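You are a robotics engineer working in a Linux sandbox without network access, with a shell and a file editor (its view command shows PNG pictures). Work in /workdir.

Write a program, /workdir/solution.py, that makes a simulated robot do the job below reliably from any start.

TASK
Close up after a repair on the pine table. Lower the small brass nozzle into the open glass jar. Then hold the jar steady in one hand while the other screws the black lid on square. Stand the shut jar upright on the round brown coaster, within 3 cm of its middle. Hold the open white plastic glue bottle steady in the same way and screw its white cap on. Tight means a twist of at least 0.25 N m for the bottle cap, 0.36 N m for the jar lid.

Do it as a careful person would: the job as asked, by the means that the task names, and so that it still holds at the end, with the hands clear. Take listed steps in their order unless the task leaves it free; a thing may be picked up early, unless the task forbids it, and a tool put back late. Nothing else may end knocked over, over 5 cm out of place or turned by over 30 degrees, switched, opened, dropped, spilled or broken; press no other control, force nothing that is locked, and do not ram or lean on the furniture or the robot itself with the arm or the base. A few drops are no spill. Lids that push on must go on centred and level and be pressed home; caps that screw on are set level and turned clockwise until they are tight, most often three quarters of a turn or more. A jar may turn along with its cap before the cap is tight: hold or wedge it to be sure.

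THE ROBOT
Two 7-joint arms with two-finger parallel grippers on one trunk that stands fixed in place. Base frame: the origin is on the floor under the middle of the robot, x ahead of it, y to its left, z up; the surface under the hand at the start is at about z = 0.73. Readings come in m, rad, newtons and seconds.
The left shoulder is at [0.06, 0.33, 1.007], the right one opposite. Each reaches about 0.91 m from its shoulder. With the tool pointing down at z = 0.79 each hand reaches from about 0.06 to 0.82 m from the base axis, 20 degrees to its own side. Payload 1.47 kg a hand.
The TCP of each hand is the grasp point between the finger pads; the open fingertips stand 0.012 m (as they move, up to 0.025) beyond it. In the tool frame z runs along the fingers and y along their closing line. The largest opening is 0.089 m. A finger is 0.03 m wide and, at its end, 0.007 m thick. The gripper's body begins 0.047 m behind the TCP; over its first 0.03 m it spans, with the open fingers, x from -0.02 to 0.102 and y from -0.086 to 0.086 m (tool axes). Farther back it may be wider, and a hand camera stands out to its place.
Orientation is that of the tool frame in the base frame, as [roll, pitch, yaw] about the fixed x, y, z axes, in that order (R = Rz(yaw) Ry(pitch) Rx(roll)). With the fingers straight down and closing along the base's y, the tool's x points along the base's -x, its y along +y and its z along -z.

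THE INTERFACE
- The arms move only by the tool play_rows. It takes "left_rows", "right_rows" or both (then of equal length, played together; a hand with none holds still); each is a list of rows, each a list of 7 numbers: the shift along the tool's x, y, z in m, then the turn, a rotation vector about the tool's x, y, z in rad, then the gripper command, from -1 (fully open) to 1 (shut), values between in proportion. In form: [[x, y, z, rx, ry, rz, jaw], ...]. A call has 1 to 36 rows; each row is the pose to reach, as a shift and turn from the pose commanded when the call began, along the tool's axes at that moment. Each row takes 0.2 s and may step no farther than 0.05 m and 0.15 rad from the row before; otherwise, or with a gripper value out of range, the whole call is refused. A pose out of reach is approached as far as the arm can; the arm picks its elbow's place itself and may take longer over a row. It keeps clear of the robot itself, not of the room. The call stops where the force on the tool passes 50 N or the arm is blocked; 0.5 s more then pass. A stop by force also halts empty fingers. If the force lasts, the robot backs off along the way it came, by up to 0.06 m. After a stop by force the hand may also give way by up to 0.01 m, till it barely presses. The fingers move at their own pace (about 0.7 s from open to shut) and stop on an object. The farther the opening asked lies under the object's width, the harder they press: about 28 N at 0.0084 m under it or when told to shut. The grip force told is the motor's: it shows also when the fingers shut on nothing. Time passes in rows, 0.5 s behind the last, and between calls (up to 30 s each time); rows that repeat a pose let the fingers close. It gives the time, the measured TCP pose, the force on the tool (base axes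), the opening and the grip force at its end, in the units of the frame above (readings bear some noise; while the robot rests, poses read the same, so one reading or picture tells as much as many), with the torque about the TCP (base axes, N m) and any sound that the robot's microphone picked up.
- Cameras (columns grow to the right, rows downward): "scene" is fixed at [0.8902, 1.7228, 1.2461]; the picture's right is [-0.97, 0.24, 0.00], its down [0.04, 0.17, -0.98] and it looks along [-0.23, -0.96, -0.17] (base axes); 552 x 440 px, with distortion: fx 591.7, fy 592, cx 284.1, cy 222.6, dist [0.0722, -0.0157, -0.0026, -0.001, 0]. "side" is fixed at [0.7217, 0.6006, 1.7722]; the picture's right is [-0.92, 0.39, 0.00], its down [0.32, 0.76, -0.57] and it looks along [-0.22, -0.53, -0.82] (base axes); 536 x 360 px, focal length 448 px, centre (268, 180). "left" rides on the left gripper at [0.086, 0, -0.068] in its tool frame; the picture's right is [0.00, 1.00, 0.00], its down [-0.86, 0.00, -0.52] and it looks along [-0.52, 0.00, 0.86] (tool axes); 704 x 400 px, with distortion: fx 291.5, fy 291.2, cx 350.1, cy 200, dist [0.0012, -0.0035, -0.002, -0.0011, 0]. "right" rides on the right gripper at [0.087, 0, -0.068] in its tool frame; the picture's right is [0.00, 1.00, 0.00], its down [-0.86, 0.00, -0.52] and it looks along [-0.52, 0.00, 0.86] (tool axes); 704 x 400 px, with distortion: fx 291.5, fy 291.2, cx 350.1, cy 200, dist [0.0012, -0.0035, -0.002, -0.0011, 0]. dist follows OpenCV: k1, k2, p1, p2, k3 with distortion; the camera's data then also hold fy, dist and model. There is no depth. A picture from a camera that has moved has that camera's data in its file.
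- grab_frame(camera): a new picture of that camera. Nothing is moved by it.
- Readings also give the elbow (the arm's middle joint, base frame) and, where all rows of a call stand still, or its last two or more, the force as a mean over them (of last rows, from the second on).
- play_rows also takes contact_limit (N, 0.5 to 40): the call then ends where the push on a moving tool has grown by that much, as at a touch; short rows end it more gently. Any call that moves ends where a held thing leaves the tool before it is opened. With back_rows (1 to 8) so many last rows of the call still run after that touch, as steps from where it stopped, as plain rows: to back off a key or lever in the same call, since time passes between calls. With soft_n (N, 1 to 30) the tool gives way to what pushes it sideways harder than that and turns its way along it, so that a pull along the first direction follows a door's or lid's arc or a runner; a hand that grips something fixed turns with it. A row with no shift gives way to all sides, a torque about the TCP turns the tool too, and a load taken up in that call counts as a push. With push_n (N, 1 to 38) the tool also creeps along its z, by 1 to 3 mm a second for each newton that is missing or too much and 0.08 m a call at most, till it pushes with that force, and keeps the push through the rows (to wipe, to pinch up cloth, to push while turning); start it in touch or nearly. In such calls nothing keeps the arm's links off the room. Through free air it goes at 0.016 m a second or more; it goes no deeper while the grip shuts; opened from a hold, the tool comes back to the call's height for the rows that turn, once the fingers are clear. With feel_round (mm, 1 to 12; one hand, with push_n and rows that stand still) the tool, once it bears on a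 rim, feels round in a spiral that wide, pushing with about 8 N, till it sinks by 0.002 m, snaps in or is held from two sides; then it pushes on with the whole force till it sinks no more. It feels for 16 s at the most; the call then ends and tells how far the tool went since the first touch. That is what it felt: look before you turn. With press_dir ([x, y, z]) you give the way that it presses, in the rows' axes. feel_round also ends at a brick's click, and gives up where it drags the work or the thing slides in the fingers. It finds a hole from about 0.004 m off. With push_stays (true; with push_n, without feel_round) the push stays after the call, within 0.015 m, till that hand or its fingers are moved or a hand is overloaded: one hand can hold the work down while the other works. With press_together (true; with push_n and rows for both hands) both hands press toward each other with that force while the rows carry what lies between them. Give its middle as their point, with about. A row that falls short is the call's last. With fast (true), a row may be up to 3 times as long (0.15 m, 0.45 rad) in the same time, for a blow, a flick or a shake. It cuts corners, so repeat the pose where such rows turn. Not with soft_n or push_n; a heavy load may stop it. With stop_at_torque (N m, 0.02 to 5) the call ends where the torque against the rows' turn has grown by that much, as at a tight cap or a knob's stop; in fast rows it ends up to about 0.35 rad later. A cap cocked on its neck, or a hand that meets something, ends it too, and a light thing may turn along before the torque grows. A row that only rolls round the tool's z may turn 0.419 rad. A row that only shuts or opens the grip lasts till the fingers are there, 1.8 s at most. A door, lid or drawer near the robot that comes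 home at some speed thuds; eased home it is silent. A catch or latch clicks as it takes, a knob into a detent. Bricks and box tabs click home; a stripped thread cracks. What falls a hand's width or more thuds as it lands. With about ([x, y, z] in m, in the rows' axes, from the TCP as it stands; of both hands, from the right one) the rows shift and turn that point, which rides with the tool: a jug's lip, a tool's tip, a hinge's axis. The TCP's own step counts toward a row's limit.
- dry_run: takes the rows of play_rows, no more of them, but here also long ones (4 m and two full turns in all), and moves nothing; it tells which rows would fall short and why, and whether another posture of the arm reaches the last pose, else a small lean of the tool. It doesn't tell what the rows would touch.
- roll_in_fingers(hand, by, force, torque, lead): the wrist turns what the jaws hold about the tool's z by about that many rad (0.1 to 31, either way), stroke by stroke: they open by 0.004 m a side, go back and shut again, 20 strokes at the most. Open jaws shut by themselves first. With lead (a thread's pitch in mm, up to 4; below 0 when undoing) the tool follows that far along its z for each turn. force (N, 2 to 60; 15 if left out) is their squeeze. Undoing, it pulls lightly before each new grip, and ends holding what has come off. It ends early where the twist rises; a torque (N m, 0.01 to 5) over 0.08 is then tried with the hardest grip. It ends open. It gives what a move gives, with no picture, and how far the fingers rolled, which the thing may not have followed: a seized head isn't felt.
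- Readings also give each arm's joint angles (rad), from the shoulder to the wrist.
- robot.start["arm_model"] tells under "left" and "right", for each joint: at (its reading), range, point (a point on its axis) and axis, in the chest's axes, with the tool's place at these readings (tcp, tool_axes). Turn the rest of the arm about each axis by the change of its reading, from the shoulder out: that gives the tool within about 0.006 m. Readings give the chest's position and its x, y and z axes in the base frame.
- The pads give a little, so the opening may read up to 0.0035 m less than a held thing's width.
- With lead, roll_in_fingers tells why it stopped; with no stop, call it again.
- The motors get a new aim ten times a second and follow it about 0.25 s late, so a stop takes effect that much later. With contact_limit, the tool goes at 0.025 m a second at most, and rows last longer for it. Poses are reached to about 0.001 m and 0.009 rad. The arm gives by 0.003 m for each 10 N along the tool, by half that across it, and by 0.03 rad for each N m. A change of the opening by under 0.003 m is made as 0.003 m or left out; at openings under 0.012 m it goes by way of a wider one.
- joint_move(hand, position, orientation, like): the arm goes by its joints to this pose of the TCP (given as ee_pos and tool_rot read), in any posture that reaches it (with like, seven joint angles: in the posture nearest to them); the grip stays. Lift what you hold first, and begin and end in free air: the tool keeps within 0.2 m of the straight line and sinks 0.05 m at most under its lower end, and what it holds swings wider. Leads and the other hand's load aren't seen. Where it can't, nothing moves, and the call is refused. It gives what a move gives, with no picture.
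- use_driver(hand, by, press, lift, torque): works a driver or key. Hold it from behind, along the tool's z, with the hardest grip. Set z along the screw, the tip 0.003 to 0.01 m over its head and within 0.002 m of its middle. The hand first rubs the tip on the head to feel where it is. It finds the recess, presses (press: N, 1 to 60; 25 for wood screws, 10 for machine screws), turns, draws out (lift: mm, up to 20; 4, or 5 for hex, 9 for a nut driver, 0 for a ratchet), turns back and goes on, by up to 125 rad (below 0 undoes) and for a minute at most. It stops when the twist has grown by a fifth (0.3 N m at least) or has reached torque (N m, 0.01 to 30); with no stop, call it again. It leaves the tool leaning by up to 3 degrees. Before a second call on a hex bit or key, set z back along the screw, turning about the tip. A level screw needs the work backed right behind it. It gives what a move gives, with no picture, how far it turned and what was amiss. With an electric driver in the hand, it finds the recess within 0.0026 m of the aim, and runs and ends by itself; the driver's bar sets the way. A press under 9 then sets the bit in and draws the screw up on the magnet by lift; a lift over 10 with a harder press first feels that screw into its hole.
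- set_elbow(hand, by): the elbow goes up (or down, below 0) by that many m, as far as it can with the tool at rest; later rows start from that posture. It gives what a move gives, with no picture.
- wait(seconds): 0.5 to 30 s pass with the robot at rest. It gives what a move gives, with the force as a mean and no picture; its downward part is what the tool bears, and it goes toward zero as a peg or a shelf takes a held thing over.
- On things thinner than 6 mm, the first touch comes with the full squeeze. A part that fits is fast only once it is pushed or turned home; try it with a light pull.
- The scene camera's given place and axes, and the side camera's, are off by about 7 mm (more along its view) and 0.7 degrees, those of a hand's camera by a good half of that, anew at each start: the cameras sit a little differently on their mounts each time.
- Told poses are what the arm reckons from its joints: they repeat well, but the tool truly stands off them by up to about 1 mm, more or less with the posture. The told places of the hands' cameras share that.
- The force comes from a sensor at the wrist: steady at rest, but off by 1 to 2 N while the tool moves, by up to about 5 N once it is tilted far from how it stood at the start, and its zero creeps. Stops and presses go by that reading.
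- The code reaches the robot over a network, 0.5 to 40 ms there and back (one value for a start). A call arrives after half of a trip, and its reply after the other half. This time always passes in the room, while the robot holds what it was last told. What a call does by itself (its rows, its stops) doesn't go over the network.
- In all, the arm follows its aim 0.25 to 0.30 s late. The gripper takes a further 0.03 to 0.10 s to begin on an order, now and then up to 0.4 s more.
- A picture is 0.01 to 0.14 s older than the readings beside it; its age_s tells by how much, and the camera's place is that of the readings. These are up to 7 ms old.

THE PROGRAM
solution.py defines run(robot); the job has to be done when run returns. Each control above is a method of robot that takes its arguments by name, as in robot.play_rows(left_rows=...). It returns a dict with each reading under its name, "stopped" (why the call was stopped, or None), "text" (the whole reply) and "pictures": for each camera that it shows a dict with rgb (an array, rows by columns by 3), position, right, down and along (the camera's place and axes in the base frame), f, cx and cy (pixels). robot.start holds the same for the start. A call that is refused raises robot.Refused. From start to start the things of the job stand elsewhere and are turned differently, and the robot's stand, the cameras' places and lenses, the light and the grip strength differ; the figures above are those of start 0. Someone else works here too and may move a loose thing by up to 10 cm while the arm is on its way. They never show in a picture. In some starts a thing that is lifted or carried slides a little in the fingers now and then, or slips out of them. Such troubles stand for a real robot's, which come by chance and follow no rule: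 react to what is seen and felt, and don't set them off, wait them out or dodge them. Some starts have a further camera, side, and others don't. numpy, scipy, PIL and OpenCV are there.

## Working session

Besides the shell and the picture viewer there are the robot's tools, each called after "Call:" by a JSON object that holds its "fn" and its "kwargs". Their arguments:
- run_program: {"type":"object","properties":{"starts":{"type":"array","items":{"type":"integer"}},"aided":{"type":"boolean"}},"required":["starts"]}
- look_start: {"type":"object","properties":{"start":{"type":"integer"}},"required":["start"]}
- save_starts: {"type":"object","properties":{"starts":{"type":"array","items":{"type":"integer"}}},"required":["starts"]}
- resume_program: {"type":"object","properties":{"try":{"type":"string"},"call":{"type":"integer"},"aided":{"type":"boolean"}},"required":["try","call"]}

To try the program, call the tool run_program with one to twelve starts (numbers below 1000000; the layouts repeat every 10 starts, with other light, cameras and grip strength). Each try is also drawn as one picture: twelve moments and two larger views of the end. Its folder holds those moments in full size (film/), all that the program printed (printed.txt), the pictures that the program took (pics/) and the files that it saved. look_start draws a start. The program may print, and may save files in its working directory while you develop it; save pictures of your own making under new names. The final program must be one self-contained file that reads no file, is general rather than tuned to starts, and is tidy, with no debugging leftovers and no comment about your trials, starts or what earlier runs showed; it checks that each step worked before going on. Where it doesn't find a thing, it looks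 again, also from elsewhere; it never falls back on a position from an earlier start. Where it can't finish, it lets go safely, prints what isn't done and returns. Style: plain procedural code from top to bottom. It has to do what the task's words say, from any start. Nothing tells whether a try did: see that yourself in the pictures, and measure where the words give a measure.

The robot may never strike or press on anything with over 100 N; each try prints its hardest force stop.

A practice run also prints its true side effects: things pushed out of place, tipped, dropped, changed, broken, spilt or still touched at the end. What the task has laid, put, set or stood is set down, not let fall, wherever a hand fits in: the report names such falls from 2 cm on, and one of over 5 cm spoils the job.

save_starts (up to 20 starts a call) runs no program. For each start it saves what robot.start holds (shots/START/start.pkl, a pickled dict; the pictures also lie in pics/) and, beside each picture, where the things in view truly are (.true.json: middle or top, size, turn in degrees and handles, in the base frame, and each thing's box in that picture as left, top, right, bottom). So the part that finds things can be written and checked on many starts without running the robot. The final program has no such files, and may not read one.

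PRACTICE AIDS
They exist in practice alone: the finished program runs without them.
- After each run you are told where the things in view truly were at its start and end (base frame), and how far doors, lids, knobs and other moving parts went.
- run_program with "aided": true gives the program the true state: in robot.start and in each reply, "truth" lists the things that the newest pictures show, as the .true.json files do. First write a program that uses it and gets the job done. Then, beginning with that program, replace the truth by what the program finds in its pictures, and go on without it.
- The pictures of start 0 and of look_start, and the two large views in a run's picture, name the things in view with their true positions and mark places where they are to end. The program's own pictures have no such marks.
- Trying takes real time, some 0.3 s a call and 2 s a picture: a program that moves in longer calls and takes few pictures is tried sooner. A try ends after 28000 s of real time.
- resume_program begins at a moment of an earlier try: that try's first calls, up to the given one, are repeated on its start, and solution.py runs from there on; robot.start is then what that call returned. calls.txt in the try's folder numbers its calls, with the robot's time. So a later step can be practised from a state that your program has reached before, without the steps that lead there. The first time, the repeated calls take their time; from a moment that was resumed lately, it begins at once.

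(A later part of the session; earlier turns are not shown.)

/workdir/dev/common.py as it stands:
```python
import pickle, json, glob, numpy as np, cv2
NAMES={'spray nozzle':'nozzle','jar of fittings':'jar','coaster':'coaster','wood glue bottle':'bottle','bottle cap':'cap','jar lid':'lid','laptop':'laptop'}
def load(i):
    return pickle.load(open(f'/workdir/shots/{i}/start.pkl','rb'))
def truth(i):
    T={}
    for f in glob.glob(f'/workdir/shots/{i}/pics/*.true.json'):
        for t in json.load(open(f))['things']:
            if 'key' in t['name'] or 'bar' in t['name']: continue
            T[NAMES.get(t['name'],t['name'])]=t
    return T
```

View /workdir/dev/sheet_side.png

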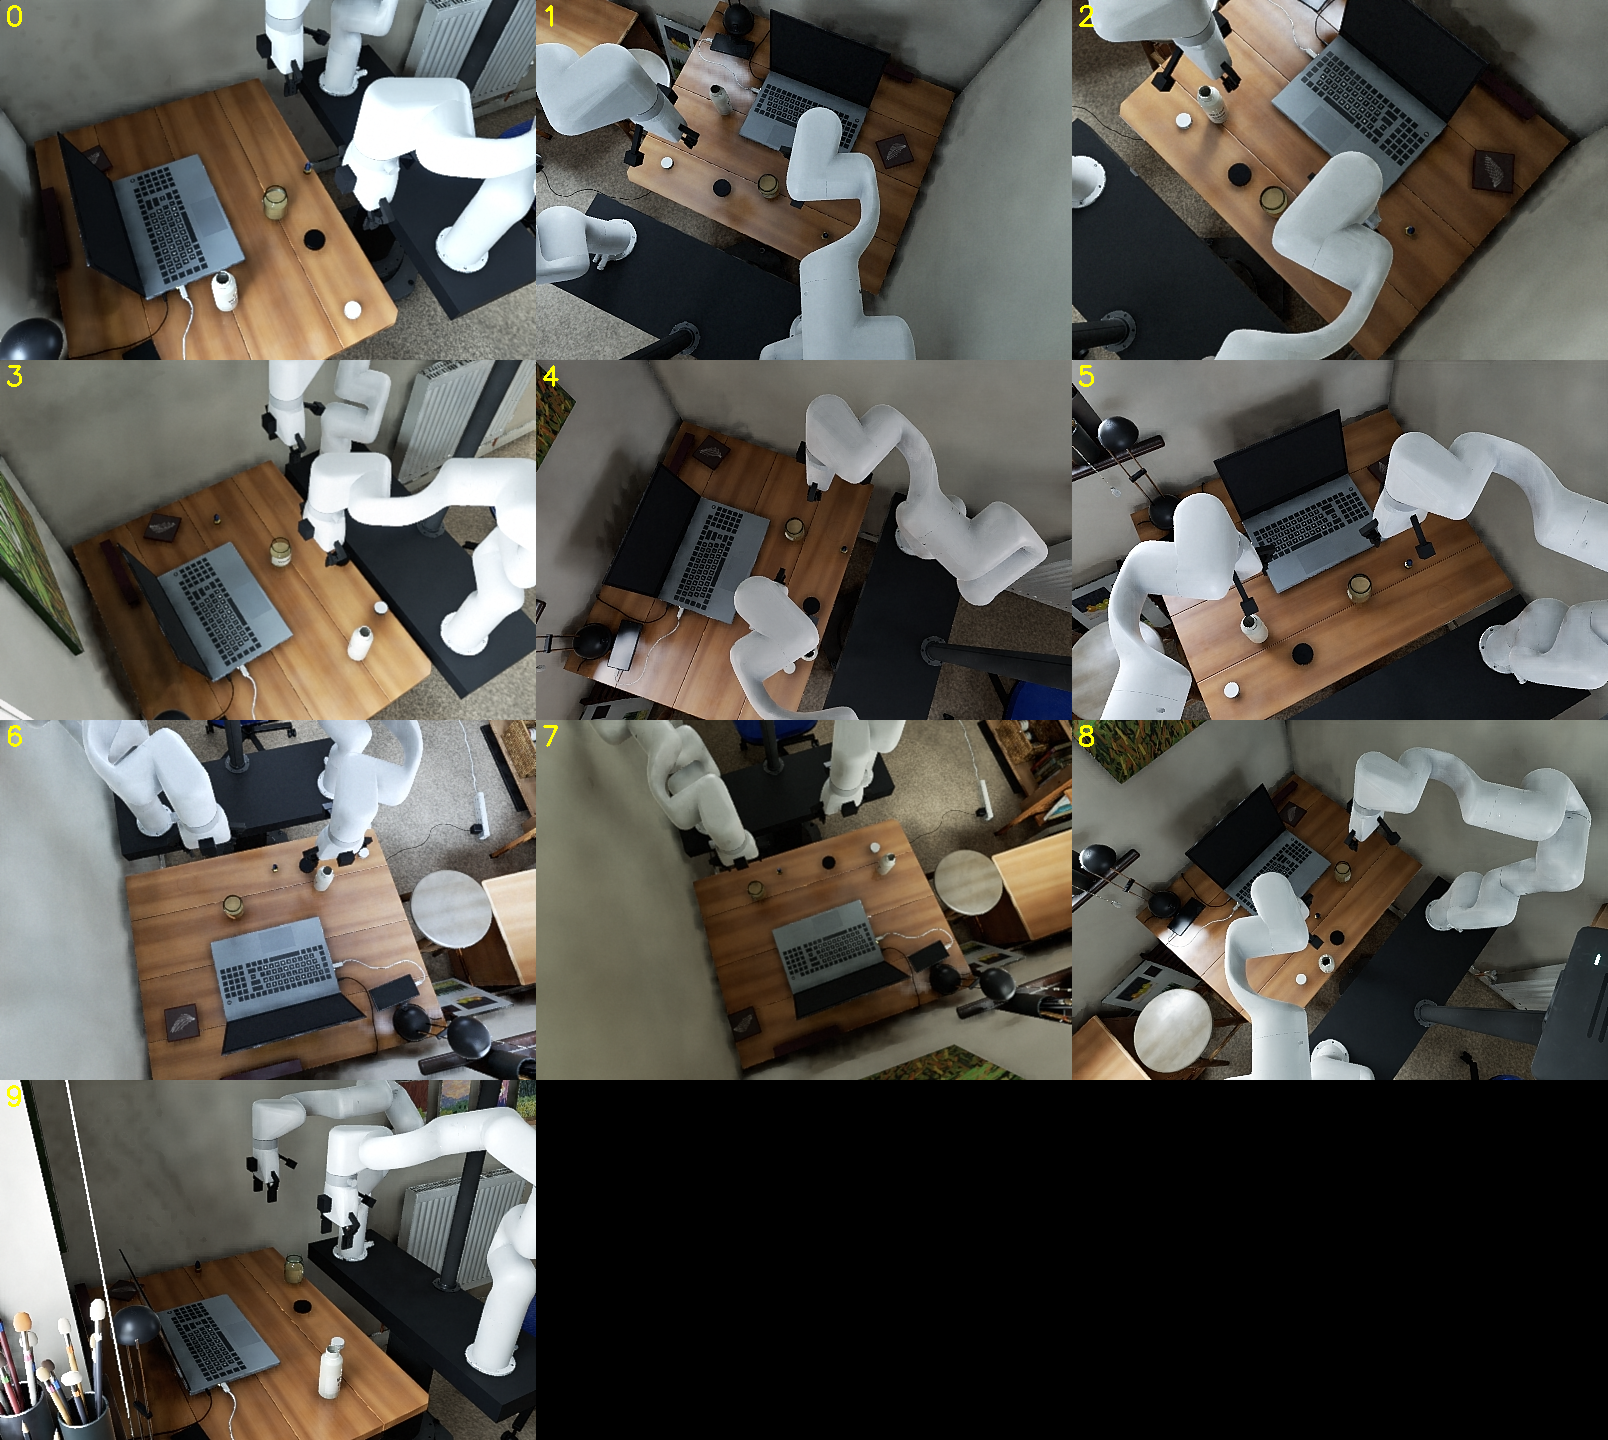

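View /workdir/dev/sheet_right.png

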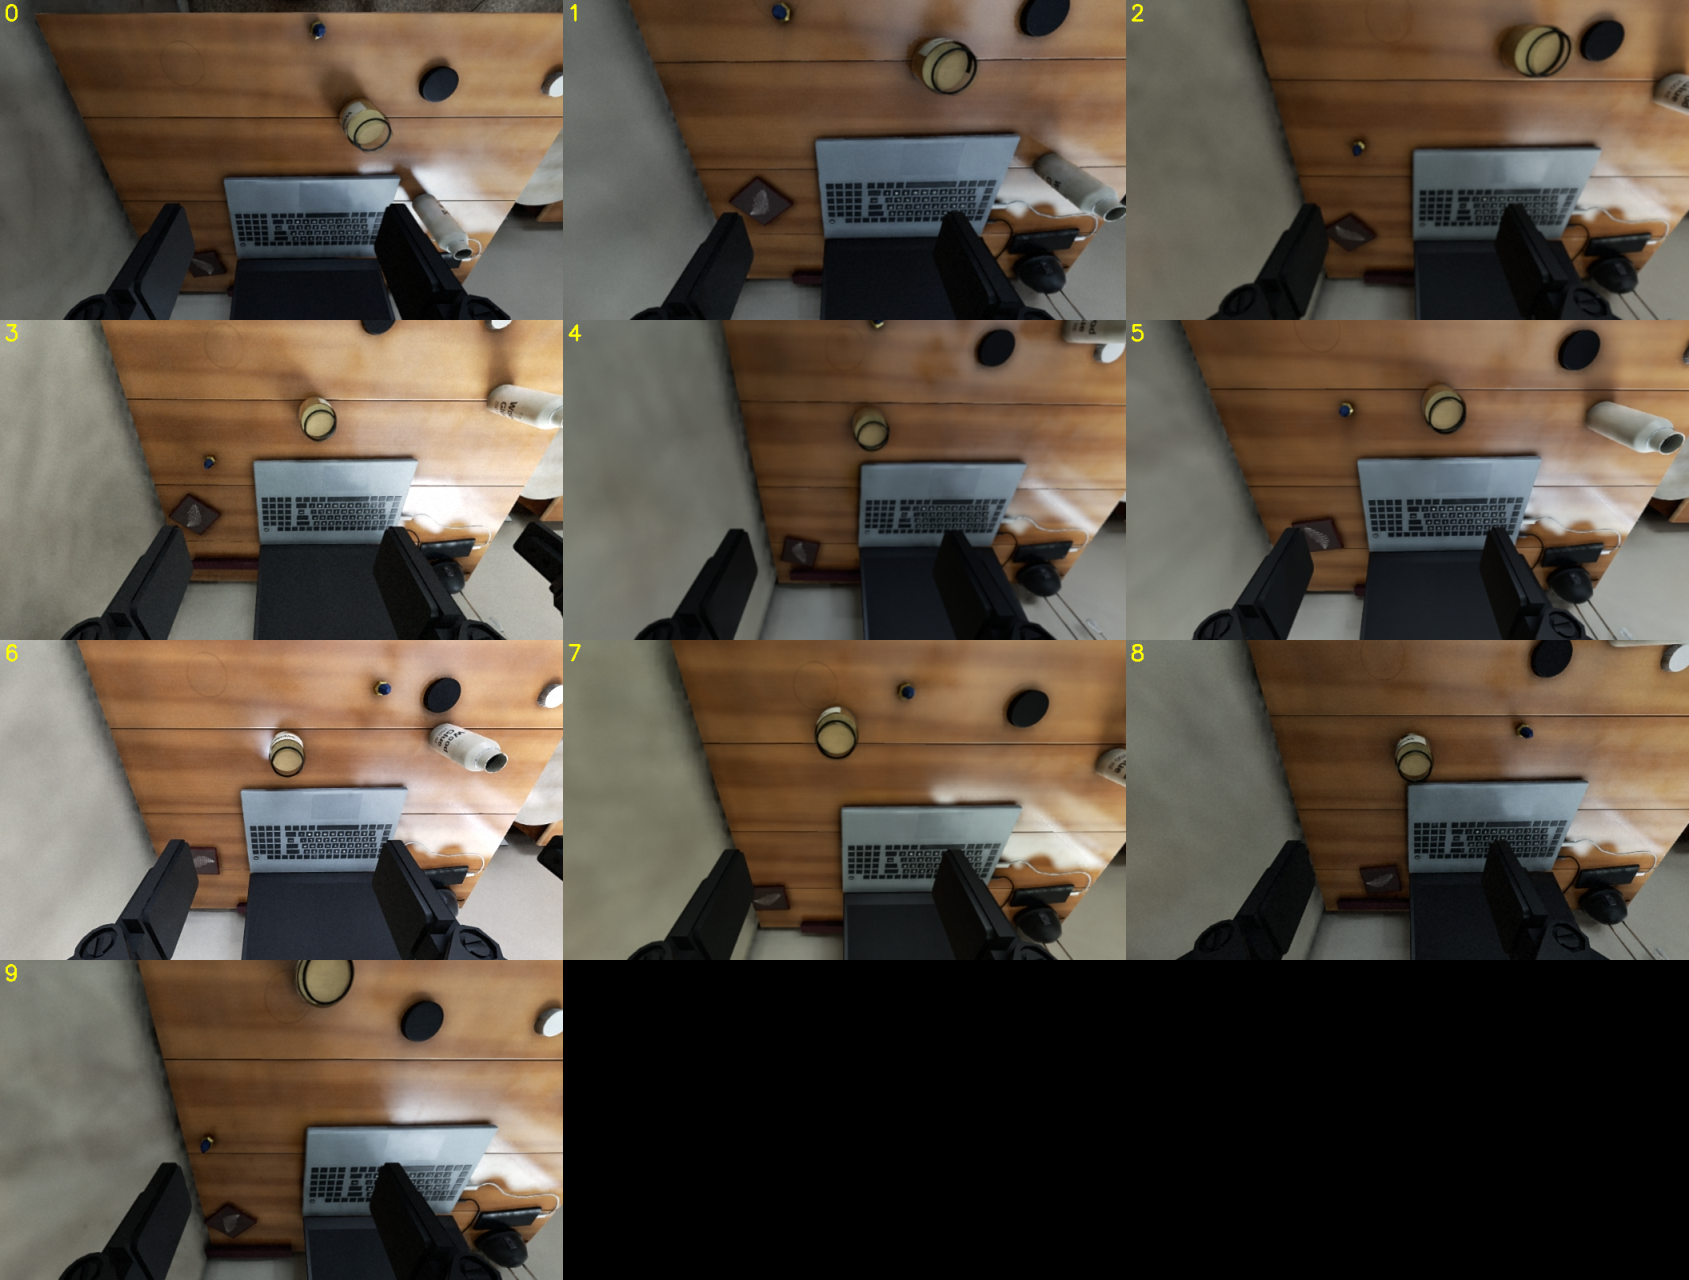

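```bash
cd /workdir; python3 -c "
import sys; sys.path.insert(0,'dev')
from common import *
def crop(i,cam,x0,y0,x1,y1,h=480):
    im=load(i)['pictures'][cam]['rgb'][y0:y1,x0:x1,::-1]
    return cv2.resize(im,None,fx=h/im.shape[0],fy=h/im.shape[0],interpolation=cv2.INTER_CUBIC)
a=np.hstack([crop(0,'scene',270,60,420,220),crop(9,'side',230,0,400,170),crop(0,'scene',210,230,380,340)])
cv2.imwrite('dev/a.png',a)
ims=[]
for i in range(10,20):
    im=load(i)['pictures']['scene']['rgb'][:,:,::-1]
    ims.append(cv2.resize(im,(414,330),interpolation=cv2.INTER_AREA))
ims+= [ims[0]*0]*2
cv2.imwrite('dev/b.png',np.vstack([np.hstack(ims[k:k+4]) for k in range(0,12,4)]))
for i in range(0,20):
    s=load(i); print(i,{c:(p['rgb'].shape[:2],round(p['f'])) for c,p in s['pictures'].items()}, s['left_opening'])
"
```

```text
0 {'scene': ((440, 552), 592), 'right': ((400, 704), 292), 'left': ((400, 704), 292), 'side': ((360, 536), 448)} 0.0888
1 {'scene': ((440, 552), 592), 'right': ((400, 704), 292), 'left': ((400, 704), 292), 'side': ((360, 536), 366)} 0.0887
2 {'scene': ((440, 552), 592), 'right': ((400, 704), 292), 'left': ((400, 704), 292), 'side': ((360, 536), 494)} 0.0889
3 {'scene': ((440, 552), 592), 'right': ((400, 704), 292), 'left': ((400, 704), 292), 'side': ((360, 536), 494)} 0.0889
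4 {'scene': ((440, 552), 592), 'right': ((400, 704), 292), 'left': ((400, 704), 292), 'side': ((360, 536), 376)} 0.0889
5 {'scene': ((440, 552), 592), 'right': ((400, 704), 292), 'left': ((400, 704), 292), 'side': ((360, 536), 422)} 0.0889
6 {'scene': ((440, 552), 592), 'right': ((400, 704), 292), 'left': ((400, 704), 292), 'side': ((360, 536), 361)} 0.0887
7 {'scene': ((440, 552), 414), 'right': ((400, 704), 292), 'left': ((400, 704), 292), 'side': ((360, 536), 317)} 0.0888
8 {'scene': ((440, 552), 432), 'right': ((400, 704), 292), 'left': ((400, 704), 292), 'side': ((360, 536), 296)} 0.0888
9 {'scene': ((440, 552), 592), 'right': ((400, 704), 292), 'left': ((400, 704), 292), 'side': ((360, 536), 494)} 0.0888
10 {'scene': ((440, 552), 592), 'right': ((400, 704), 292), 'left': ((400, 704), 292), 'side': ((360, 536), 359)} 0.0889
11 {'scene': ((440, 552), 592), 'right': ((400, 704), 292), 'left': ((400, 704), 292), 'side': ((360, 536), 354)} 0.0888
12 {'scene': ((440, 552), 592), 'right': ((400, 704), 292), 'left': ((400, 704), 292), 'side': ((360, 536), 494)} 0.0889
13 {'scene': ((440, 552), 592), 'right': ((400, 704), 292), 'left': ((400, 704), 292), 'side': ((360, 536), 494)} 0.0888
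14 {'scene': ((440, 552), 592), 'right': ((400, 704), 292), 'left': ((400, 704), 292), 'side': ((360, 536), 424)} 0.0888
15 {'scene': ((440, 552), 592), 'right': ((400, 704), 292), 'left': ((400, 704), 292), 'side': ((360, 536), 494)} 0.0888
16 {'scene': ((440, 552), 469), 'right': ((400, 704), 292), 'left': ((400, 704), 292), 'side': ((360, 536), 458)} 0.0888
17 {'scene': ((440, 552), 592), 'right': ((400, 704), 292), 'left': ((400, 704), 292), 'side': ((360, 536), 325)} 0.0889
18 {'scene': ((440, 552), 592), 'right': ((400, 704), 292), 'left': ((400, 704), 292), 'side': ((360, 536), 317)} 0.0888
19 {'scene': ((440, 552), 592), 'right': ((400, 704), 292), 'left': ((400, 704), 292), 'side': ((360, 536), 448)} 0.0889
```

View /workdir/dev/a.png

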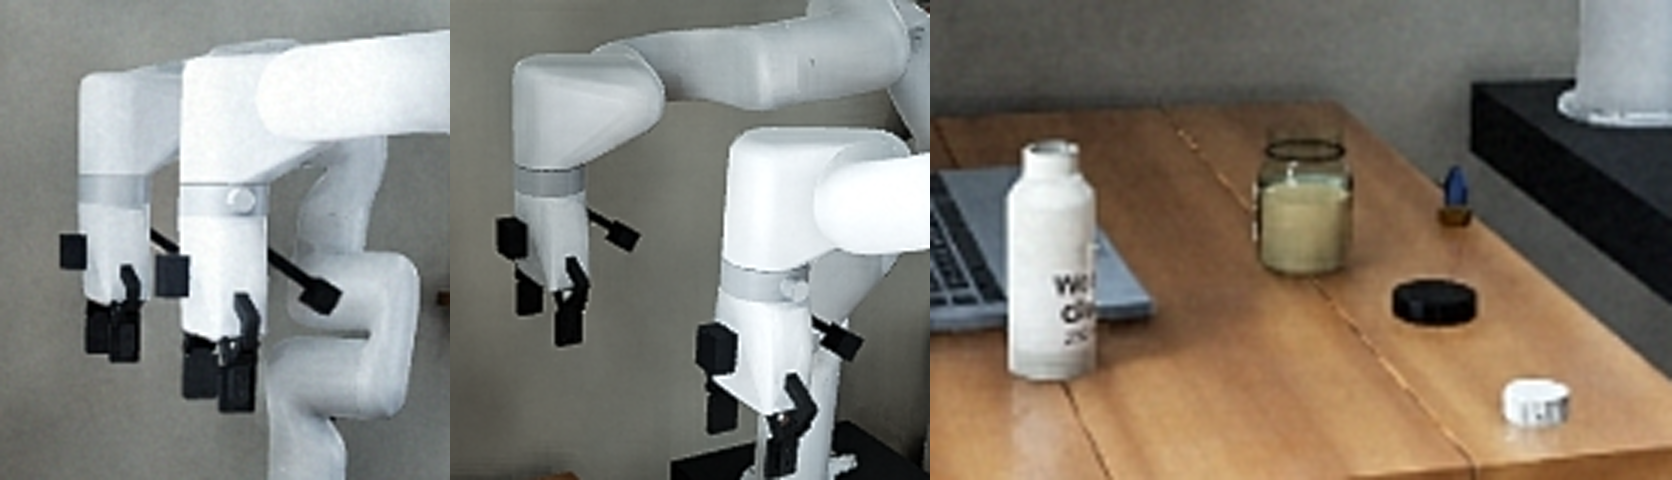

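View /workdir/dev/b.png

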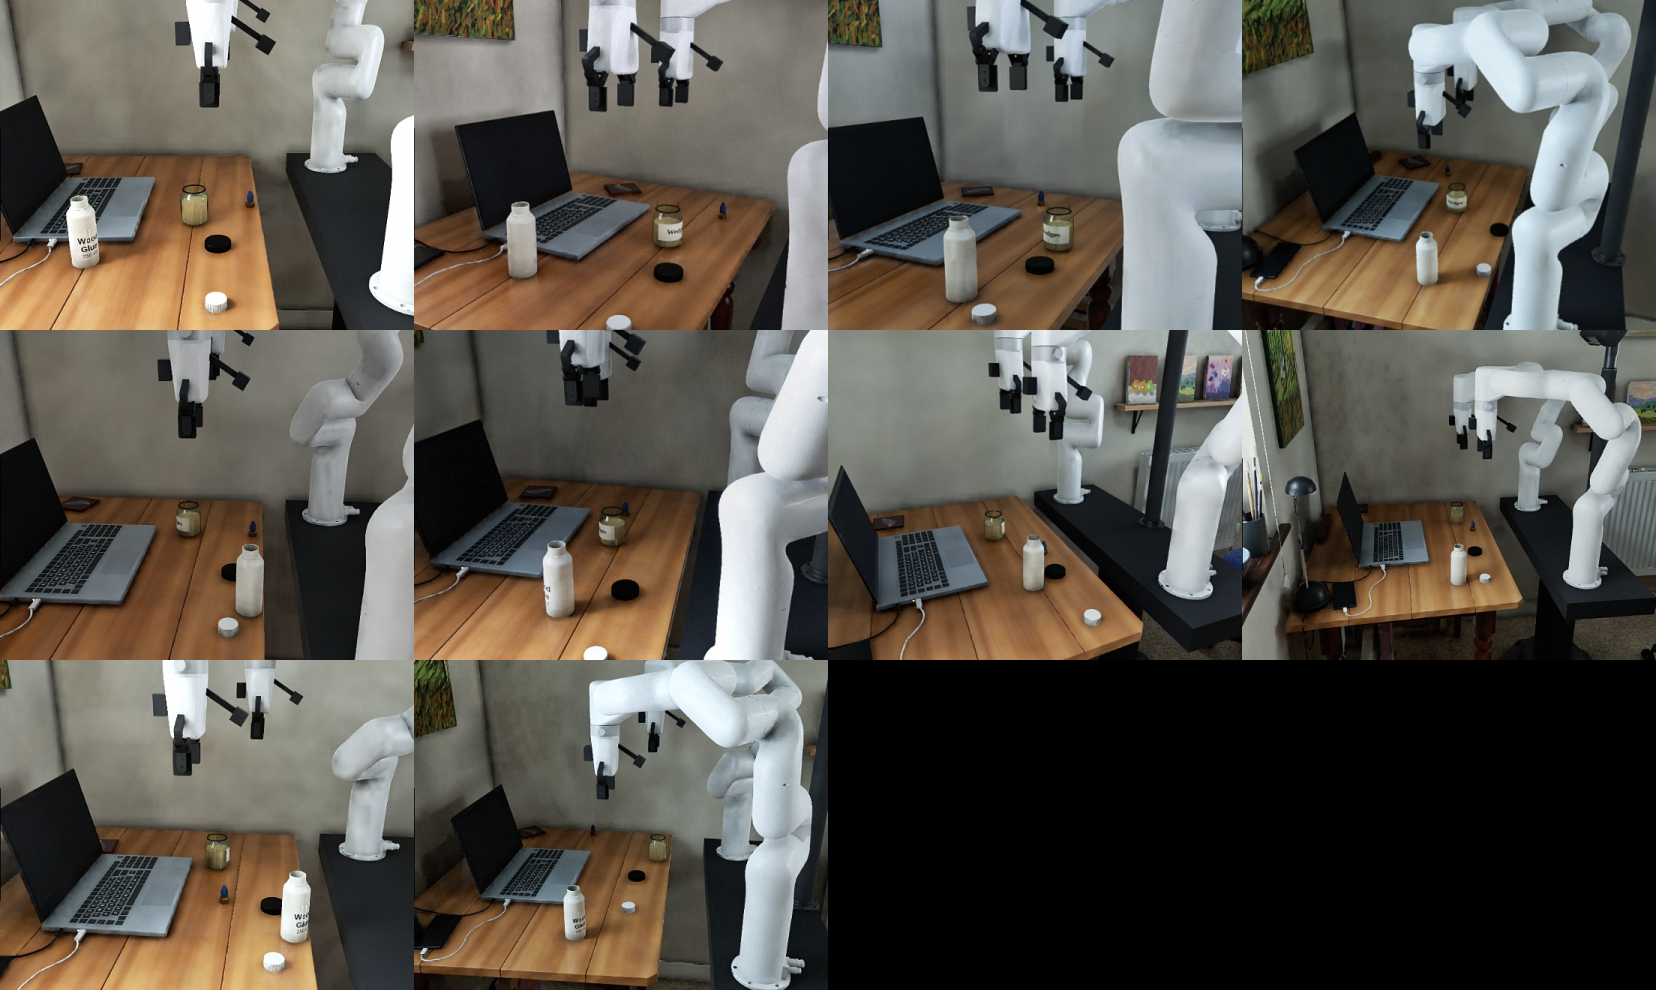

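```bash
cd /workdir; cat > dev/lib0.py <<'E'
import math, pickle, time
import numpy as np, cv2
from scipy.spatial.transform import Rotation as Rot
class S: pass
def take(r):
    S.last={**getattr(S,'last',{}),**r}; return r
def pose(h):
    return np.array(S.last[h+'_ee_pos']), Rot.from_euler('xyz',S.last[h+'_tool_rot']).as_matrix()
def down(yaw=0.0,tilt=0.0):
    return Rot.from_euler('z',yaw).as_matrix()@Rot.from_euler('y',-tilt).as_matrix()@np.diag([-1.,1,-1])
def side(head,pitch):
    z=np.array([math.cos(head)*math.cos(pitch),math.sin(head)*math.cos(pitch),-math.sin(pitch)])
    x=np.array([math.cos(head)*math.sin(pitch),math.sin(head)*math.sin(pitch),math.cos(pitch)])
    return np.stack([x,np.cross(z,x),z],1)
def jawcmd(w): return float(np.clip(1-2*w/0.089,-1,1))
def rows_to(h,p,R,step=0.04,turn=0.14):
    p0,R0=pose(h)
    d=R0.T@(np.array(p)-p0); w=Rot.from_matrix(R0.T@R).as_rotvec()
    n=max(1,math.ceil(np.linalg.norm(d)/step),math.ceil(np.linalg.norm(w)/turn))
    return [[*map(float,d*k/n),*map(float,w*k/n),S.jaw[h]] for k in range(1,n+1)]
def move(h,p,R,step=0.04,turn=0.14,**o):
    while True:
        rows=rows_to(h,p,R,step,turn)
        r=take(S.robot.play_rows(**{h+'_rows':rows[:36]},**o))
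        if len(rows)<=36 or r['stopped']: return r
def grip(h,w):
    S.jaw[h]=jawcmd(w)
    return take(S.robot.play_rows(**{h+'_rows':[[0,0,0,0,0,0,S.jaw[h]]]}))
def snap(cam,tag):
    r=S.robot.grab_frame(camera=cam)
    pic=r['pictures'][cam]
    S.shots.append(dict(tag=tag,cam=cam,pic=pic,truth=r.get('truth'),state={k:v for k,v in S.last.items() if k not in('pictures','truth','arm_model')}))
    return pic
def init(robot):
    S.robot=robot; S.jaw={'left':-1.,'right':-1.}; S.shots=[]; S.last={}; take(robot.start)
def save(): pickle.dump(S.shots,open('shots.pkl','wb'))
def brief(r,h):
    return f"stop={r['stopped']} p={r[h+'_ee_pos']} rot={r[h+'_tool_rot']} F={r[h+'_contact_force']} T={r[h+'_ft_torque']} o={r[h+'_opening']} g={r[h+'_gripper_force']} q={r[h+'_joint angles']}"
E
cat > dev/e1.py <<'E'
def run(robot):
    init(robot)
    T={t['name']:np.array(t['centre']) for t in robot.start['truth']['things']} if isinstance(robot.start['truth'],dict) else {t['name']:np.array(t['centre']) for t in robot.start['truth']}
    t0=time.time()
    r=move('right',[0.35,-0.3,1.05],down()); print(r['text']); print(list(r.keys()), list(r['pictures']), time.time()-t0)
    r=robot.dry_run(left_rows=[[0,0,0.1,0,0,0,-1],[-0.8,0,0.1,0,0,0,-1]]); print(r['text']); print({k:v for k,v in r.items() if k not in('text','truth')})
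    for name,h in (('jar lid',0.82),('jar of fittings',0.90),('bottle cap',0.82),('wood glue bottle',0.94),('spray nozzle',0.84)):
        c=T[name]
        p,_=pose('left'); move('left',[p[0],p[1],0.98],down())
        move('left',[c[0],c[1],0.98],down())
        r=move('left',[c[0],c[1],h],down()); print(name,brief(r,'left'))
        t0=time.time(); snap('left',name); print('pic',time.time()-t0)
    move('left',[0.31,-0.048,0.98],down())
    r=move('left',[0.42,0.1,0.92],down()); print(brief(r,'left'))
    r=move('right',[0.42,-0.17,0.93],down(math.pi/2,math.radians(55))); print(brief(r,'right'))
    snap('right','hand_y')
    grip('left',0.056); snap('right','hand_y56')
    r=move('left',[0.42,0.1,0.92],down(-math.pi/2)); print(brief(r,'left'))
    for w in (0.089,0.056,0.037,0.012):
        r=grip('left',w); print(w,r['left_opening']); snap('right',f'hand_x{w}')
    r=robot.grab_frame(camera='scene'); print(r['text'], list(r.keys()))
    save()
E
cat dev/lib0.py dev/e1.py > solution.py
```

```text
(no output)
```

Call:
{"fn": "run_program", "kwargs": {"starts": [0], "aided": true}}

```text
start 0: the program ran to its end; ended at 45 s after 38 calls; force stops 0; side effects: pressed on wall study with the arm or base; picture: runs/002_start0/film.png
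truly, at the start (base frame, m): spray nozzle middle [0.31, -0.048, 0.751], turned -103.0 degrees; jar of fittings middle [0.447, 0.036, 0.779], turned 4.0 degrees; coaster middle [0.877, -0.316, 0.734], turned 12.0 degrees; wood glue bottle middle [0.653, 0.221, 0.799], turned -136.0 degrees; bottle cap middle [0.39, 0.359, 0.738], turned -90.0 degrees; jar lid middle [0.39, 0.159, 0.737], turned -90.0 degrees
truly, at the end (base frame, m): spray nozzle middle [0.31, -0.048, 0.751], turned -103.0 degrees; jar of fittings middle [0.447, 0.036, 0.779], turned 4.0 degrees; coaster middle [0.877, -0.316, 0.734], turned 12.0 degrees; wood glue bottle middle [0.653, 0.221, 0.799], turned -136.0 degrees; jar lid middle [0.39, 0.159, 0.737], turned -90.0 degrees; bottle cap middle [0.39, 0.359, 0.738], turned -90.0 degrees; laptop space bar middle [0.677, 0.002, 0.747], slid to -0.0 (shut 0.0, open 0.002); laptop z key middle [0.695, 0.088, 0.747], slid to -0.0 (shut 0.0, open 0.002); laptop x key middle [0.695, 0.069, 0.747], slid to -0.0 (shut 0.0, open 0.002); laptop c key middle [0.695, 0.05, 0.747], slid to -0.0 (shut 0.0, open 0.002); laptop v key middle [0.696, 0.031, 0.747], slid to -0.0 (shut 0.0, open 0.002); laptop b key middle [0.696, 0.012, 0.747], slid to -0.0 (shut 0.0, open 0.002); laptop a key middle [0.714, 0.093, 0.747], slid to -0.0 (shut 0.0, open 0.002); laptop s key middle [0.714, 0.074, 0.747], slid to -0.0 (shut 0.0, open 0.002); laptop n key middle [0.696, -0.007, 0.747], slid to -0.0 (shut 0.0, open 0.002); laptop d key middle [0.714, 0.055, 0.747], slid to -0.0 (shut 0.0, open 0.002)
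truly, parts that move: laptop z key slides from 0 (shut) to 2 (open) mm: -0 at the start, -0 to -0 on the way, -0 at the end; laptop x key slides from 0 (shut) to 2 (open) mm: -0 at the start, -0 to -0 on the way, -0 at the end; laptop a key slides from 0 (shut) to 2 (open) mm: -0 at the start, -0 to -0 on the way, -0 at the end; laptop c key slides from 0 (shut) to 2 (open) mm: -0 at the start, -0 to -0 on the way, -0 at the end; laptop s key slides from 0 (shut) to 2 (open) mm: -0 at the start, -0 to -0 on the way, -0 at the end; laptop space bar slides from 0 (shut) to 2 (open) mm: -0 at the start, -0 to -0 on the way, -0 at the end; laptop v key slides from 0 (shut) to 2 (open) mm: -0 at the start, -0 to -0 on the way, -0 at the end; laptop b key slides from 0 (shut) to 2 (open) mm: -0 at the start, -0 to -0 on the way, -0 at the end
t_force', 'right_ft_torque', 'right_opening', 'right_gripper_force', 'right_joint angles', 'right_elbow', "right joints allow a turn about the tool's z of", 'the right forearm leant on something, up to 31 N', 'chest position', 'chest axes', 'stops so far', 'stopped in row 3 (right hand)', 'truth', 'pictures'] [] 2.9157869815826416
left hand would fall short: row 2 (row 2: joint 7 at its end (1 is at the shoulder); short by 0.434 m and 0.0 rad; no clear posture reaches the last pose from here)
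{'stopped': None, 'left hand would fall short': 'row 2 (row 2: joint 7 at its end (1 is at the shoulder); short by 0.434 m and 0.0 rad; no clear posture reaches the last pose from here)', 'pictures': {}}
jar lid stop=None p=[0.3901, 0.1595, 0.8198] rot=[3.14, -0.002, -3.136] F=[-0.2, 0.1, -0.3] T=[-0.01, -0.03, 0.01] o=0.0888 g=0.1 q=[1.169, -0.073, -0.698, 2.585, -0.084, 0.618, -2.595]
pic 2.1421446800231934
jar of fittings stop=None p=[0.4463, 0.0362, 0.8993] rot=[3.138, -0.004, -3.14] F=[0.1, 0.0, 0.0] T=[0.0, 0.02, 0.0] o=0.0888 g=0.0 q=[1.199, 0.155, -0.567, 2.084, 0.103, 0.934, -2.566]
pic 0.8958613872528076
bottle cap stop=None p=[0.3887, 0.3594, 0.8199] rot=[-3.14, -0.002, 3.14] F=[0.2, 0.1, -0.1] T=[-0.01, 0.03, 0.0] o=0.0888 g=0.0 q=[0.995, -0.41, -1.15, 2.697, -0.588, 0.714, -2.798]
pic 1.1142427921295166
wood glue bottle stop=None p=[0.653, 0.2219, 0.9405] rot=[-3.14, 0.007, 3.14] F=[0.1, -0.1, 0.2] T=[0.02, 0.0, -0.01] o=0.0888 g=0.1 q=[2.475, -0.984, -1.735, 1.429, -0.97, 1.508, -2.447]
pic 1.0562717914581299
spray nozzle stop=None p=[0.3784, 0.0043, 0.959] rot=[3.133, 0.002, -3.138] F=[-0.1, 0.1, -0.1] T=[-0.01, -0.01, -0.01] o=0.0888 g=0.1 q=[2.478, -0.707, -1.398, 2.049, -0.724, 1.326, -1.785]
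pic 1.2005813121795654
stop=None p=[0.4195, 0.0917, 0.9301] rot=[3.091, 0.007, 3.139] F=[0.1, 0.2, -0.1] T=[-0.02, 0.01, -0.01] o=0.0888 g=0.0 q=[2.573, -1.628, -1.075, 2.08, -1.377, 2.082, -1.604]
stop=stopped in row 2 (right hand): the arm was blocked (forearm on something outside); the commanded pose is now the measured one p=[0.3677, -0.1044, 1.0494] rot=[3.037, -0.017, -2.971] F=[0.2, 0.0, 0.1] T=[0.0, 0.03, 0.01] o=0.0888 g=0.1 q=[0.716, -0.358, -0.12, 2.168, 0.061, 1.3, -2.726]
stop=None p=[0.4208, 0.0999, 0.9206] rot=[3.138, -0.002, 1.686] F=[0.2, 0.2, -0.3] T=[-0.03, 0.03, -0.01] o=0.056 g=0.1 q=[2.601, -1.843, -0.974, 2.138, -1.496, 2.218, -3.061]
0.089 0.0888
0.056 0.056
0.037 0.0368
0.012 0.012
taken ['stopped', 'text', 'taken', 'truth', 'pictures']
```

```bash
cd /workdir; ls runs/002_start0 runs/002_start0/*/ | head -60; head -40 runs/002_start0/printed.txt | cut -c1-400; head -20 runs/002_start0/calls.txt | cut -c1-250
```

```text
runs/002_start0:
calls.txt
film
film.png
pics
printed.txt
shots.pkl
solution.py

runs/002_start0/film/:
00_0s.png
01_5s.png
02_11s.png
03_11s.png
04_16s.png
05_22s.png
06_27s.png
07_33s.png
08_40s.png
09_40s.png
10_44s.png
11_45s.png

runs/002_start0/pics/:
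000_left.json
000_left.png
000_right.json
000_right.png
000_scene.json
000_scene.png
000_side.json
000_side.png
007_left.json
007_left.png
011_left.json
011_left.png
017_left.json
017_left.png
022_left.json
022_left.png
027_left.json
027_left.png
032_right.json
032_right.png
034_right.json
034_right.png
038_right.json
038_right.png
040_right.json
040_right.png
042_right.json
042_right.png
044_right.json
044_right.png
045_scene.json
045_scene.png
time: 1.1
left_ee_pos: [0.383, 0.2609, 1.0626]
left_tool_rot: [-3.136, 0.0, -3.141]
left_contact_force: [0.1, 0.2, 0.1]
left_ft_torque: [-0.03, 0.02, -0.01]
left_opening: 0.0888
left_gripper_force: 0.1
left_joint angles: [1.018, -0.646, -0.585, 2.227, -0.337, 1.478, -2.578]
left_elbow: [0.0101, 0.466, 1.267]
right_ee_pos: [0.3757, -0.1254, 1.0644]
right_tool_rot: [-3.14, 0.0, -3.14]
right_contact_force: [0.1, 0.2, 0.3]
right_ft_torque: [-0.04, -0.01, 0.01]
right_opening: 0.0888
right_gripper_force: 0.1
right_joint angles: [0.812, -0.358, -0.197, 2.11, -0.07, 1.384, -2.503]
right_elbow: [0.0298, -0.376, 1.299]
right joints allow a turn about the tool's z of: [6.283, -1.745]
the right forearm leant on something, up to 31 N
chest position: [0.0001, 0.0005, 1.007]
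chest axes: [[1.0, 0.0, -0.0002], [0.0, 1.0, -0.0005], [0.0002, 0.0005, 1.0]]
stops so far: 1
stopped in row 3 (right hand): the arm was blocked (forearm on something outside); the commanded pose is now the measured one
['stopped', 'text', 'time', 'left_ee_pos', 'left_tool_rot', 'left_contact_force', 'left_ft_torque', 'left_opening', 'left_gripper_force', 'left_joint angles', 'left_elbow', 'right_ee_pos', 'right_tool_rot', 'right_contact_force', 'right_ft_torque', 'right_opening', 'right_gripper_force', 'right_joint angles', 'right_elbow', "right joints allow a turn about the tool's z of", 'the right forearm lean
left hand would fall short: row 2 (row 2: joint 7 at its end (1 is at the shoulder); short by 0.434 m and 0.0 rad; no clear posture reaches the last pose from here)
{'stopped': None, 'left hand would fall short': 'row 2 (row 2: joint 7 at its end (1 is at the shoulder); short by 0.434 m and 0.0 rad; no clear posture reaches the last pose from here)', 'pictures': {}}
jar lid stop=None p=[0.3901, 0.1595, 0.8198] rot=[3.14, -0.002, -3.136] F=[-0.2, 0.1, -0.3] T=[-0.01, -0.03, 0.01] o=0.0888 g=0.1 q=[1.169, -0.073, -0.698, 2.585, -0.084, 0.618, -2.595]
pic 2.1421446800231934
jar of fittings stop=None p=[0.4463, 0.0362, 0.8993] rot=[3.138, -0.004, -3.14] F=[0.1, 0.0, 0.0] T=[0.0, 0.02, 0.0] o=0.0888 g=0.0 q=[1.199, 0.155, -0.567, 2.084, 0.103, 0.934, -2.566]
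pic 0.8958613872528076
bottle cap stop=None p=[0.3887, 0.3594, 0.8199] rot=[-3.14, -0.002, 3.14] F=[0.2, 0.1, -0.1] T=[-0.01, 0.03, 0.0] o=0.0888 g=0.0 q=[0.995, -0.41, -1.15, 2.697, -0.588, 0.714, -2.798]
pic 1.1142427921295166
wood glue bottle stop=None p=[0.653, 0.2219, 0.9405] rot=[-3.14, 0.007, 3.14] F=[0.1, -0.1, 0.2] T=[0.02, 0.0, -0.01] o=0.0888 g=0.1 q=[2.475, -0.984, -1.735, 1.429, -0.97, 1.508, -2.447]
pic 1.0562717914581299
spray nozzle stop=None p=[0.3784, 0.0043, 0.959] rot=[3.133, 0.002, -3.138] F=[-0.1, 0.1, -0.1] T=[-0.01, -0.01, -0.01] o=0.0888 g=0.1 q=[2.478, -0.707, -1.398, 2.049, -0.724, 1.326, -1.785]
pic 1.2005813121795654
stop=None p=[0.4195, 0.0917, 0.9301] rot=[3.091, 0.007, 3.139] F=[0.1, 0.2, -0.1] T=[-0.02, 0.01, -0.01] o=0.0888 g=0.0 q=[2.573, -1.628, -1.075, 2.08, -1.377, 2.082, -1.604]
stop=stopped in row 2 (right hand): the arm was blocked (forearm on something outside); the commanded pose is now the measured one p=[0.3677, -0.1044, 1.0494] rot=[3.037, -0.017, -2.971] F=[0.2, 0.0, 0.1] T=[0.0, 0.03, 0.01] o=0.0888 g=0.1 q=[0.716, -0.358, -0.12, 2.168, 0.061, 1.3, -2.726]
stop=None p=[0.4208, 0.0999, 0.9206] rot=[3.138, -0.002, 1.686] F=[0.2, 0.2, -0.3] T=[-0.03, 0.03, -0.01] o=0.056 g=0.1 q=[2.601, -1.843, -0.974, 2.138, -1.496, 2.218, -3.061]
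0.089 0.0888
1 1.1 s play_rows
2 1.1 s dry_run
3 2.4 s play_rows
4 3.6 s play_rows
5 5.0 s play_rows
6 5.1 s grab_frame
7 6.7 s play_rows
8 8.1 s play_rows
9 9.3 s play_rows
10 9.3 s grab_frame
11 10.7 s play_rows
12 13.9 s play_rows
13 16.1 s play_rows
14 16.1 s grab_frame
15 17.8 s play_rows
16 20.7 s play_rows
17 21.6 s play_rows
18 21.6 s grab_frame
19 22.5 s play_rows
20 26.5 s play_rows
```

View /workdir/runs/002_start0/film.png

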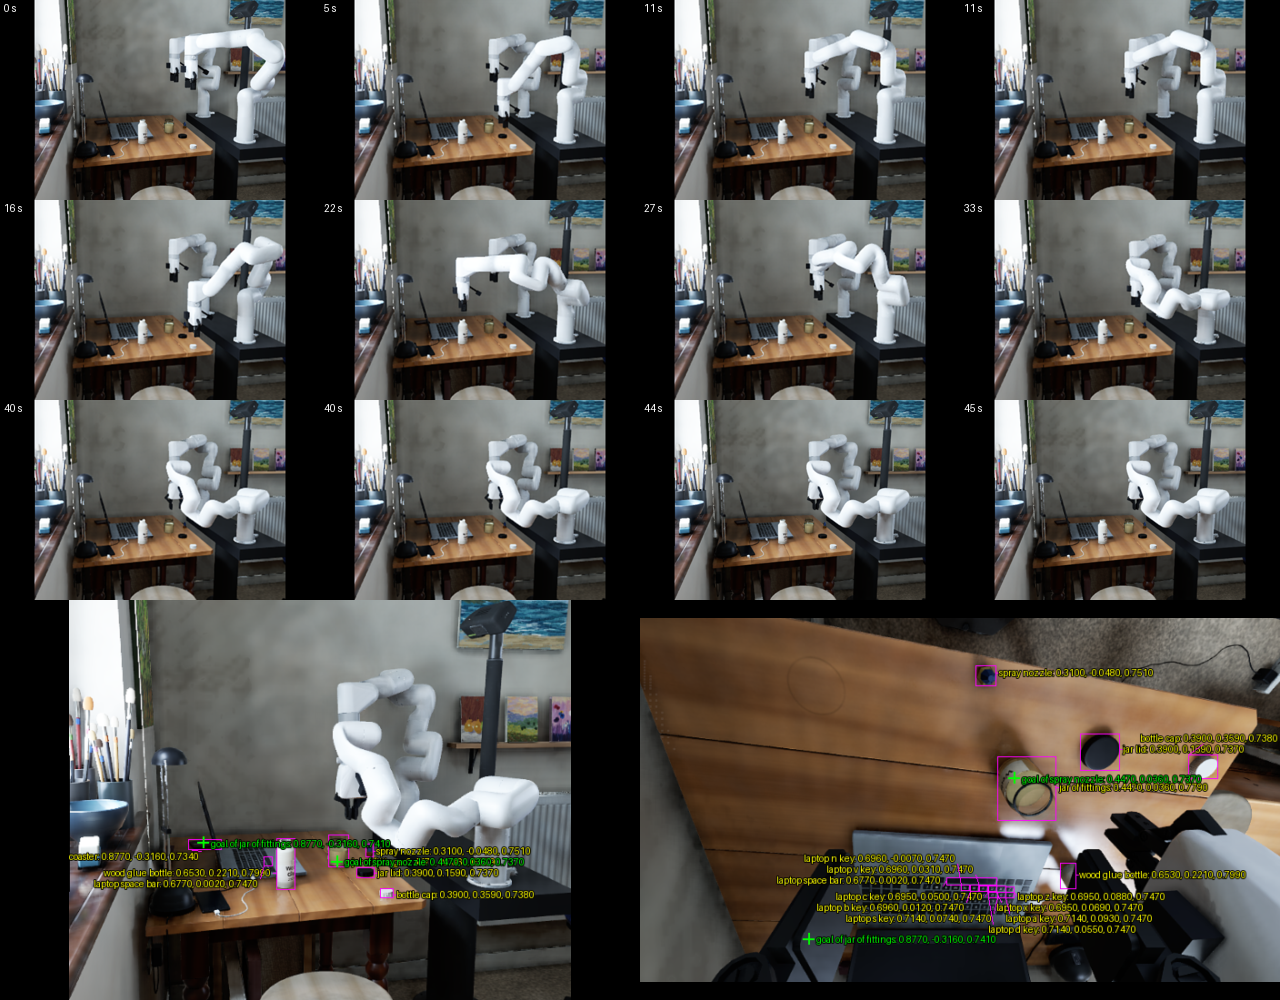

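```bash
cd /workdir; cat >> dev/common.py <<'E'
from scipy.spatial.transform import Rotation as Rot
def project(pic,P):
    P=np.asarray(P,float); d=P-np.asarray(pic['position'])
    z=d@np.asarray(pic['along']); x=d@np.asarray(pic['right'])/z; y=d@np.asarray(pic['down'])/z
    k=pic.get('dist',np.zeros(5)); r2=x*x+y*y; g=1+k[0]*r2+k[1]*r2*r2
    xd=x*g+2*k[2]*x*y+k[3]*(r2+2*x*x); yd=y*g+k[2]*(r2+2*y*y)+2*k[3]*x*y
    return np.stack([pic['f']*xd+pic['cx'],pic.get('fy',pic['f'])*yd+pic['cy']],-1),z
def fk(m,q,chest=np.array([0,0,1.007])):
    R=np.eye(3);t=chest.copy();P=[];A=[]
    for i in range(7):
        a=np.array(m['axis'][i]);a=a/np.linalg.norm(a);p=np.array(m['point'][i])
        P.append(R@p+t);A.append(R@a)
        Ri=Rot.from_rotvec(a*(q[i]-m['at'][i])).as_matrix()
        t=t+R@(p-Ri@p);R=R@Ri
    return np.array(P),np.array(A),R@np.array(m['tcp'])+t,R@np.array(m['tool_axes']).T
E
python3 -c "
import sys; sys.path.insert(0,'dev')
from common import *
sh=pickle.load(open('runs/002_start0/shots.pkl','rb'))
ims=[s['pic']['rgb'][:,:,::-1] for s in sh[:4]]
cv2.imwrite('dev/a.png',np.vstack([np.hstack(ims[:2]),np.hstack(ims[2:])]))
np.set_printoptions(precision=3,suppress=True)
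s=load(0)
for h in ('left','right'):
    m=s['arm_model'][h]
    P,A,t,R=fk(m,np.zeros(7)); print(h);print(np.hstack([P,A]),t);print(R)
    for x in sh[:5]:
        P,A,t,R=fk(m,x['state'][h+'_joint angles']); print(t-x['state'][h+'_ee_pos'],Rot.from_matrix(R.T@Rot.from_euler('xyz',x['state'][h+'_tool_rot']).as_matrix()).as_rotvec())
tiles=[]
for i,cam in ((8,'side'),(13,'scene'),(4,'side'),(17,'scene'),(5,'side'),(19,'scene')):
    s=load(i);pic=s['pictures'][cam];im=cv2.resize(pic['rgb'][:,:,::-1],None,fx=1.5,fy=1.5,interpolation=cv2.INTER_CUBIC)
    for h in ('left','right'):
        P,A,t,R=fk(s['arm_model'][h],s[h+'_joint angles'])
        uv=lambda p:tuple(int(v) for v in project(pic,p)[0]*1.5)
        pts=[P[0]-[0,0,.267],P[1],P[2],P[3],P[4]-A[4]*np.dot(A[4],P[4]-P[3]),P[4],P[6]-A[6]*np.dot(A[6],P[6]-P[4]),t]
        for a,b in zip(pts,pts[1:]): cv2.line(im,uv(a),uv(b),(0,0,255),1)
        for j in (1,3,5): cv2.line(im,uv(P[j]),uv(P[j]+0.1*A[j]),(0,200,0),2); cv2.line(im,uv(P[j]),uv(P[j]-0.1*A[j]),(255,0,0),1)
    tiles.append(im[:540,:800])
cv2.imwrite('dev/b.png',np.vstack([np.hstack(tiles[k:k+2]) for k in (0,2,4)]))
"
```

```text
left
[[ 0.06   0.33   1.007  0.     0.    -1.   ]
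 [ 0.06   0.33   1.007 -0.     1.     0.   ]
 [ 0.06   0.33   1.3    0.    -0.    -1.   ]
 [ 0.112  0.33   1.3    0.     1.     0.   ]
 [ 0.035  0.33   1.642  0.     0.    -1.   ]
 [ 0.035  0.33   1.642  0.     1.     0.   ]
 [-0.041  0.33   1.739  0.     0.    -1.   ]] [-0.041  0.33   1.889]
[[-1.  0. -0.]
 [-0. -1. -0.]
 [-0. -0.  1.]]
[-0. -0. -0.] [ 0.002 -0.    -0.   ]
[-0.    -0.001  0.   ] [-0.     0.    -0.002]
[-0. -0. -0.] [ 0.001 -0.002 -0.001]
[ 0.     0.001 -0.   ] [0.    0.    0.001]
[ 0.    -0.001 -0.   ] [ 0.    -0.002  0.002]
right
[[ 0.06  -0.33   1.007  0.     0.     1.   ]
 [ 0.06  -0.33   1.007 -0.     1.     0.   ]
 [ 0.06  -0.33   1.3   -0.    -0.     1.   ]
 [ 0.113 -0.33   1.3   -0.     1.     0.   ]
 [ 0.035 -0.33   1.642 -0.    -0.     1.   ]
 [ 0.035 -0.33   1.642 -0.     1.     0.   ]
 [-0.041 -0.33   1.739 -0.    -0.     1.   ]] [-0.041 -0.33   1.889]
[[-1.  0. -0.]
 [-0. -1. -0.]
 [-0. -0.  1.]]
[ 0.    -0.001  0.001] [0.001 0.001 0.   ]
[ 0.    -0.001  0.001] [0.002 0.001 0.   ]
[ 0.    -0.001 -0.   ] [0.    0.002 0.   ]
[ 0.    -0.001 -0.   ] [0.    0.002 0.   ]
[ 0.    -0.001 -0.   ] [ 0.001 -0.003 -0.002]
```

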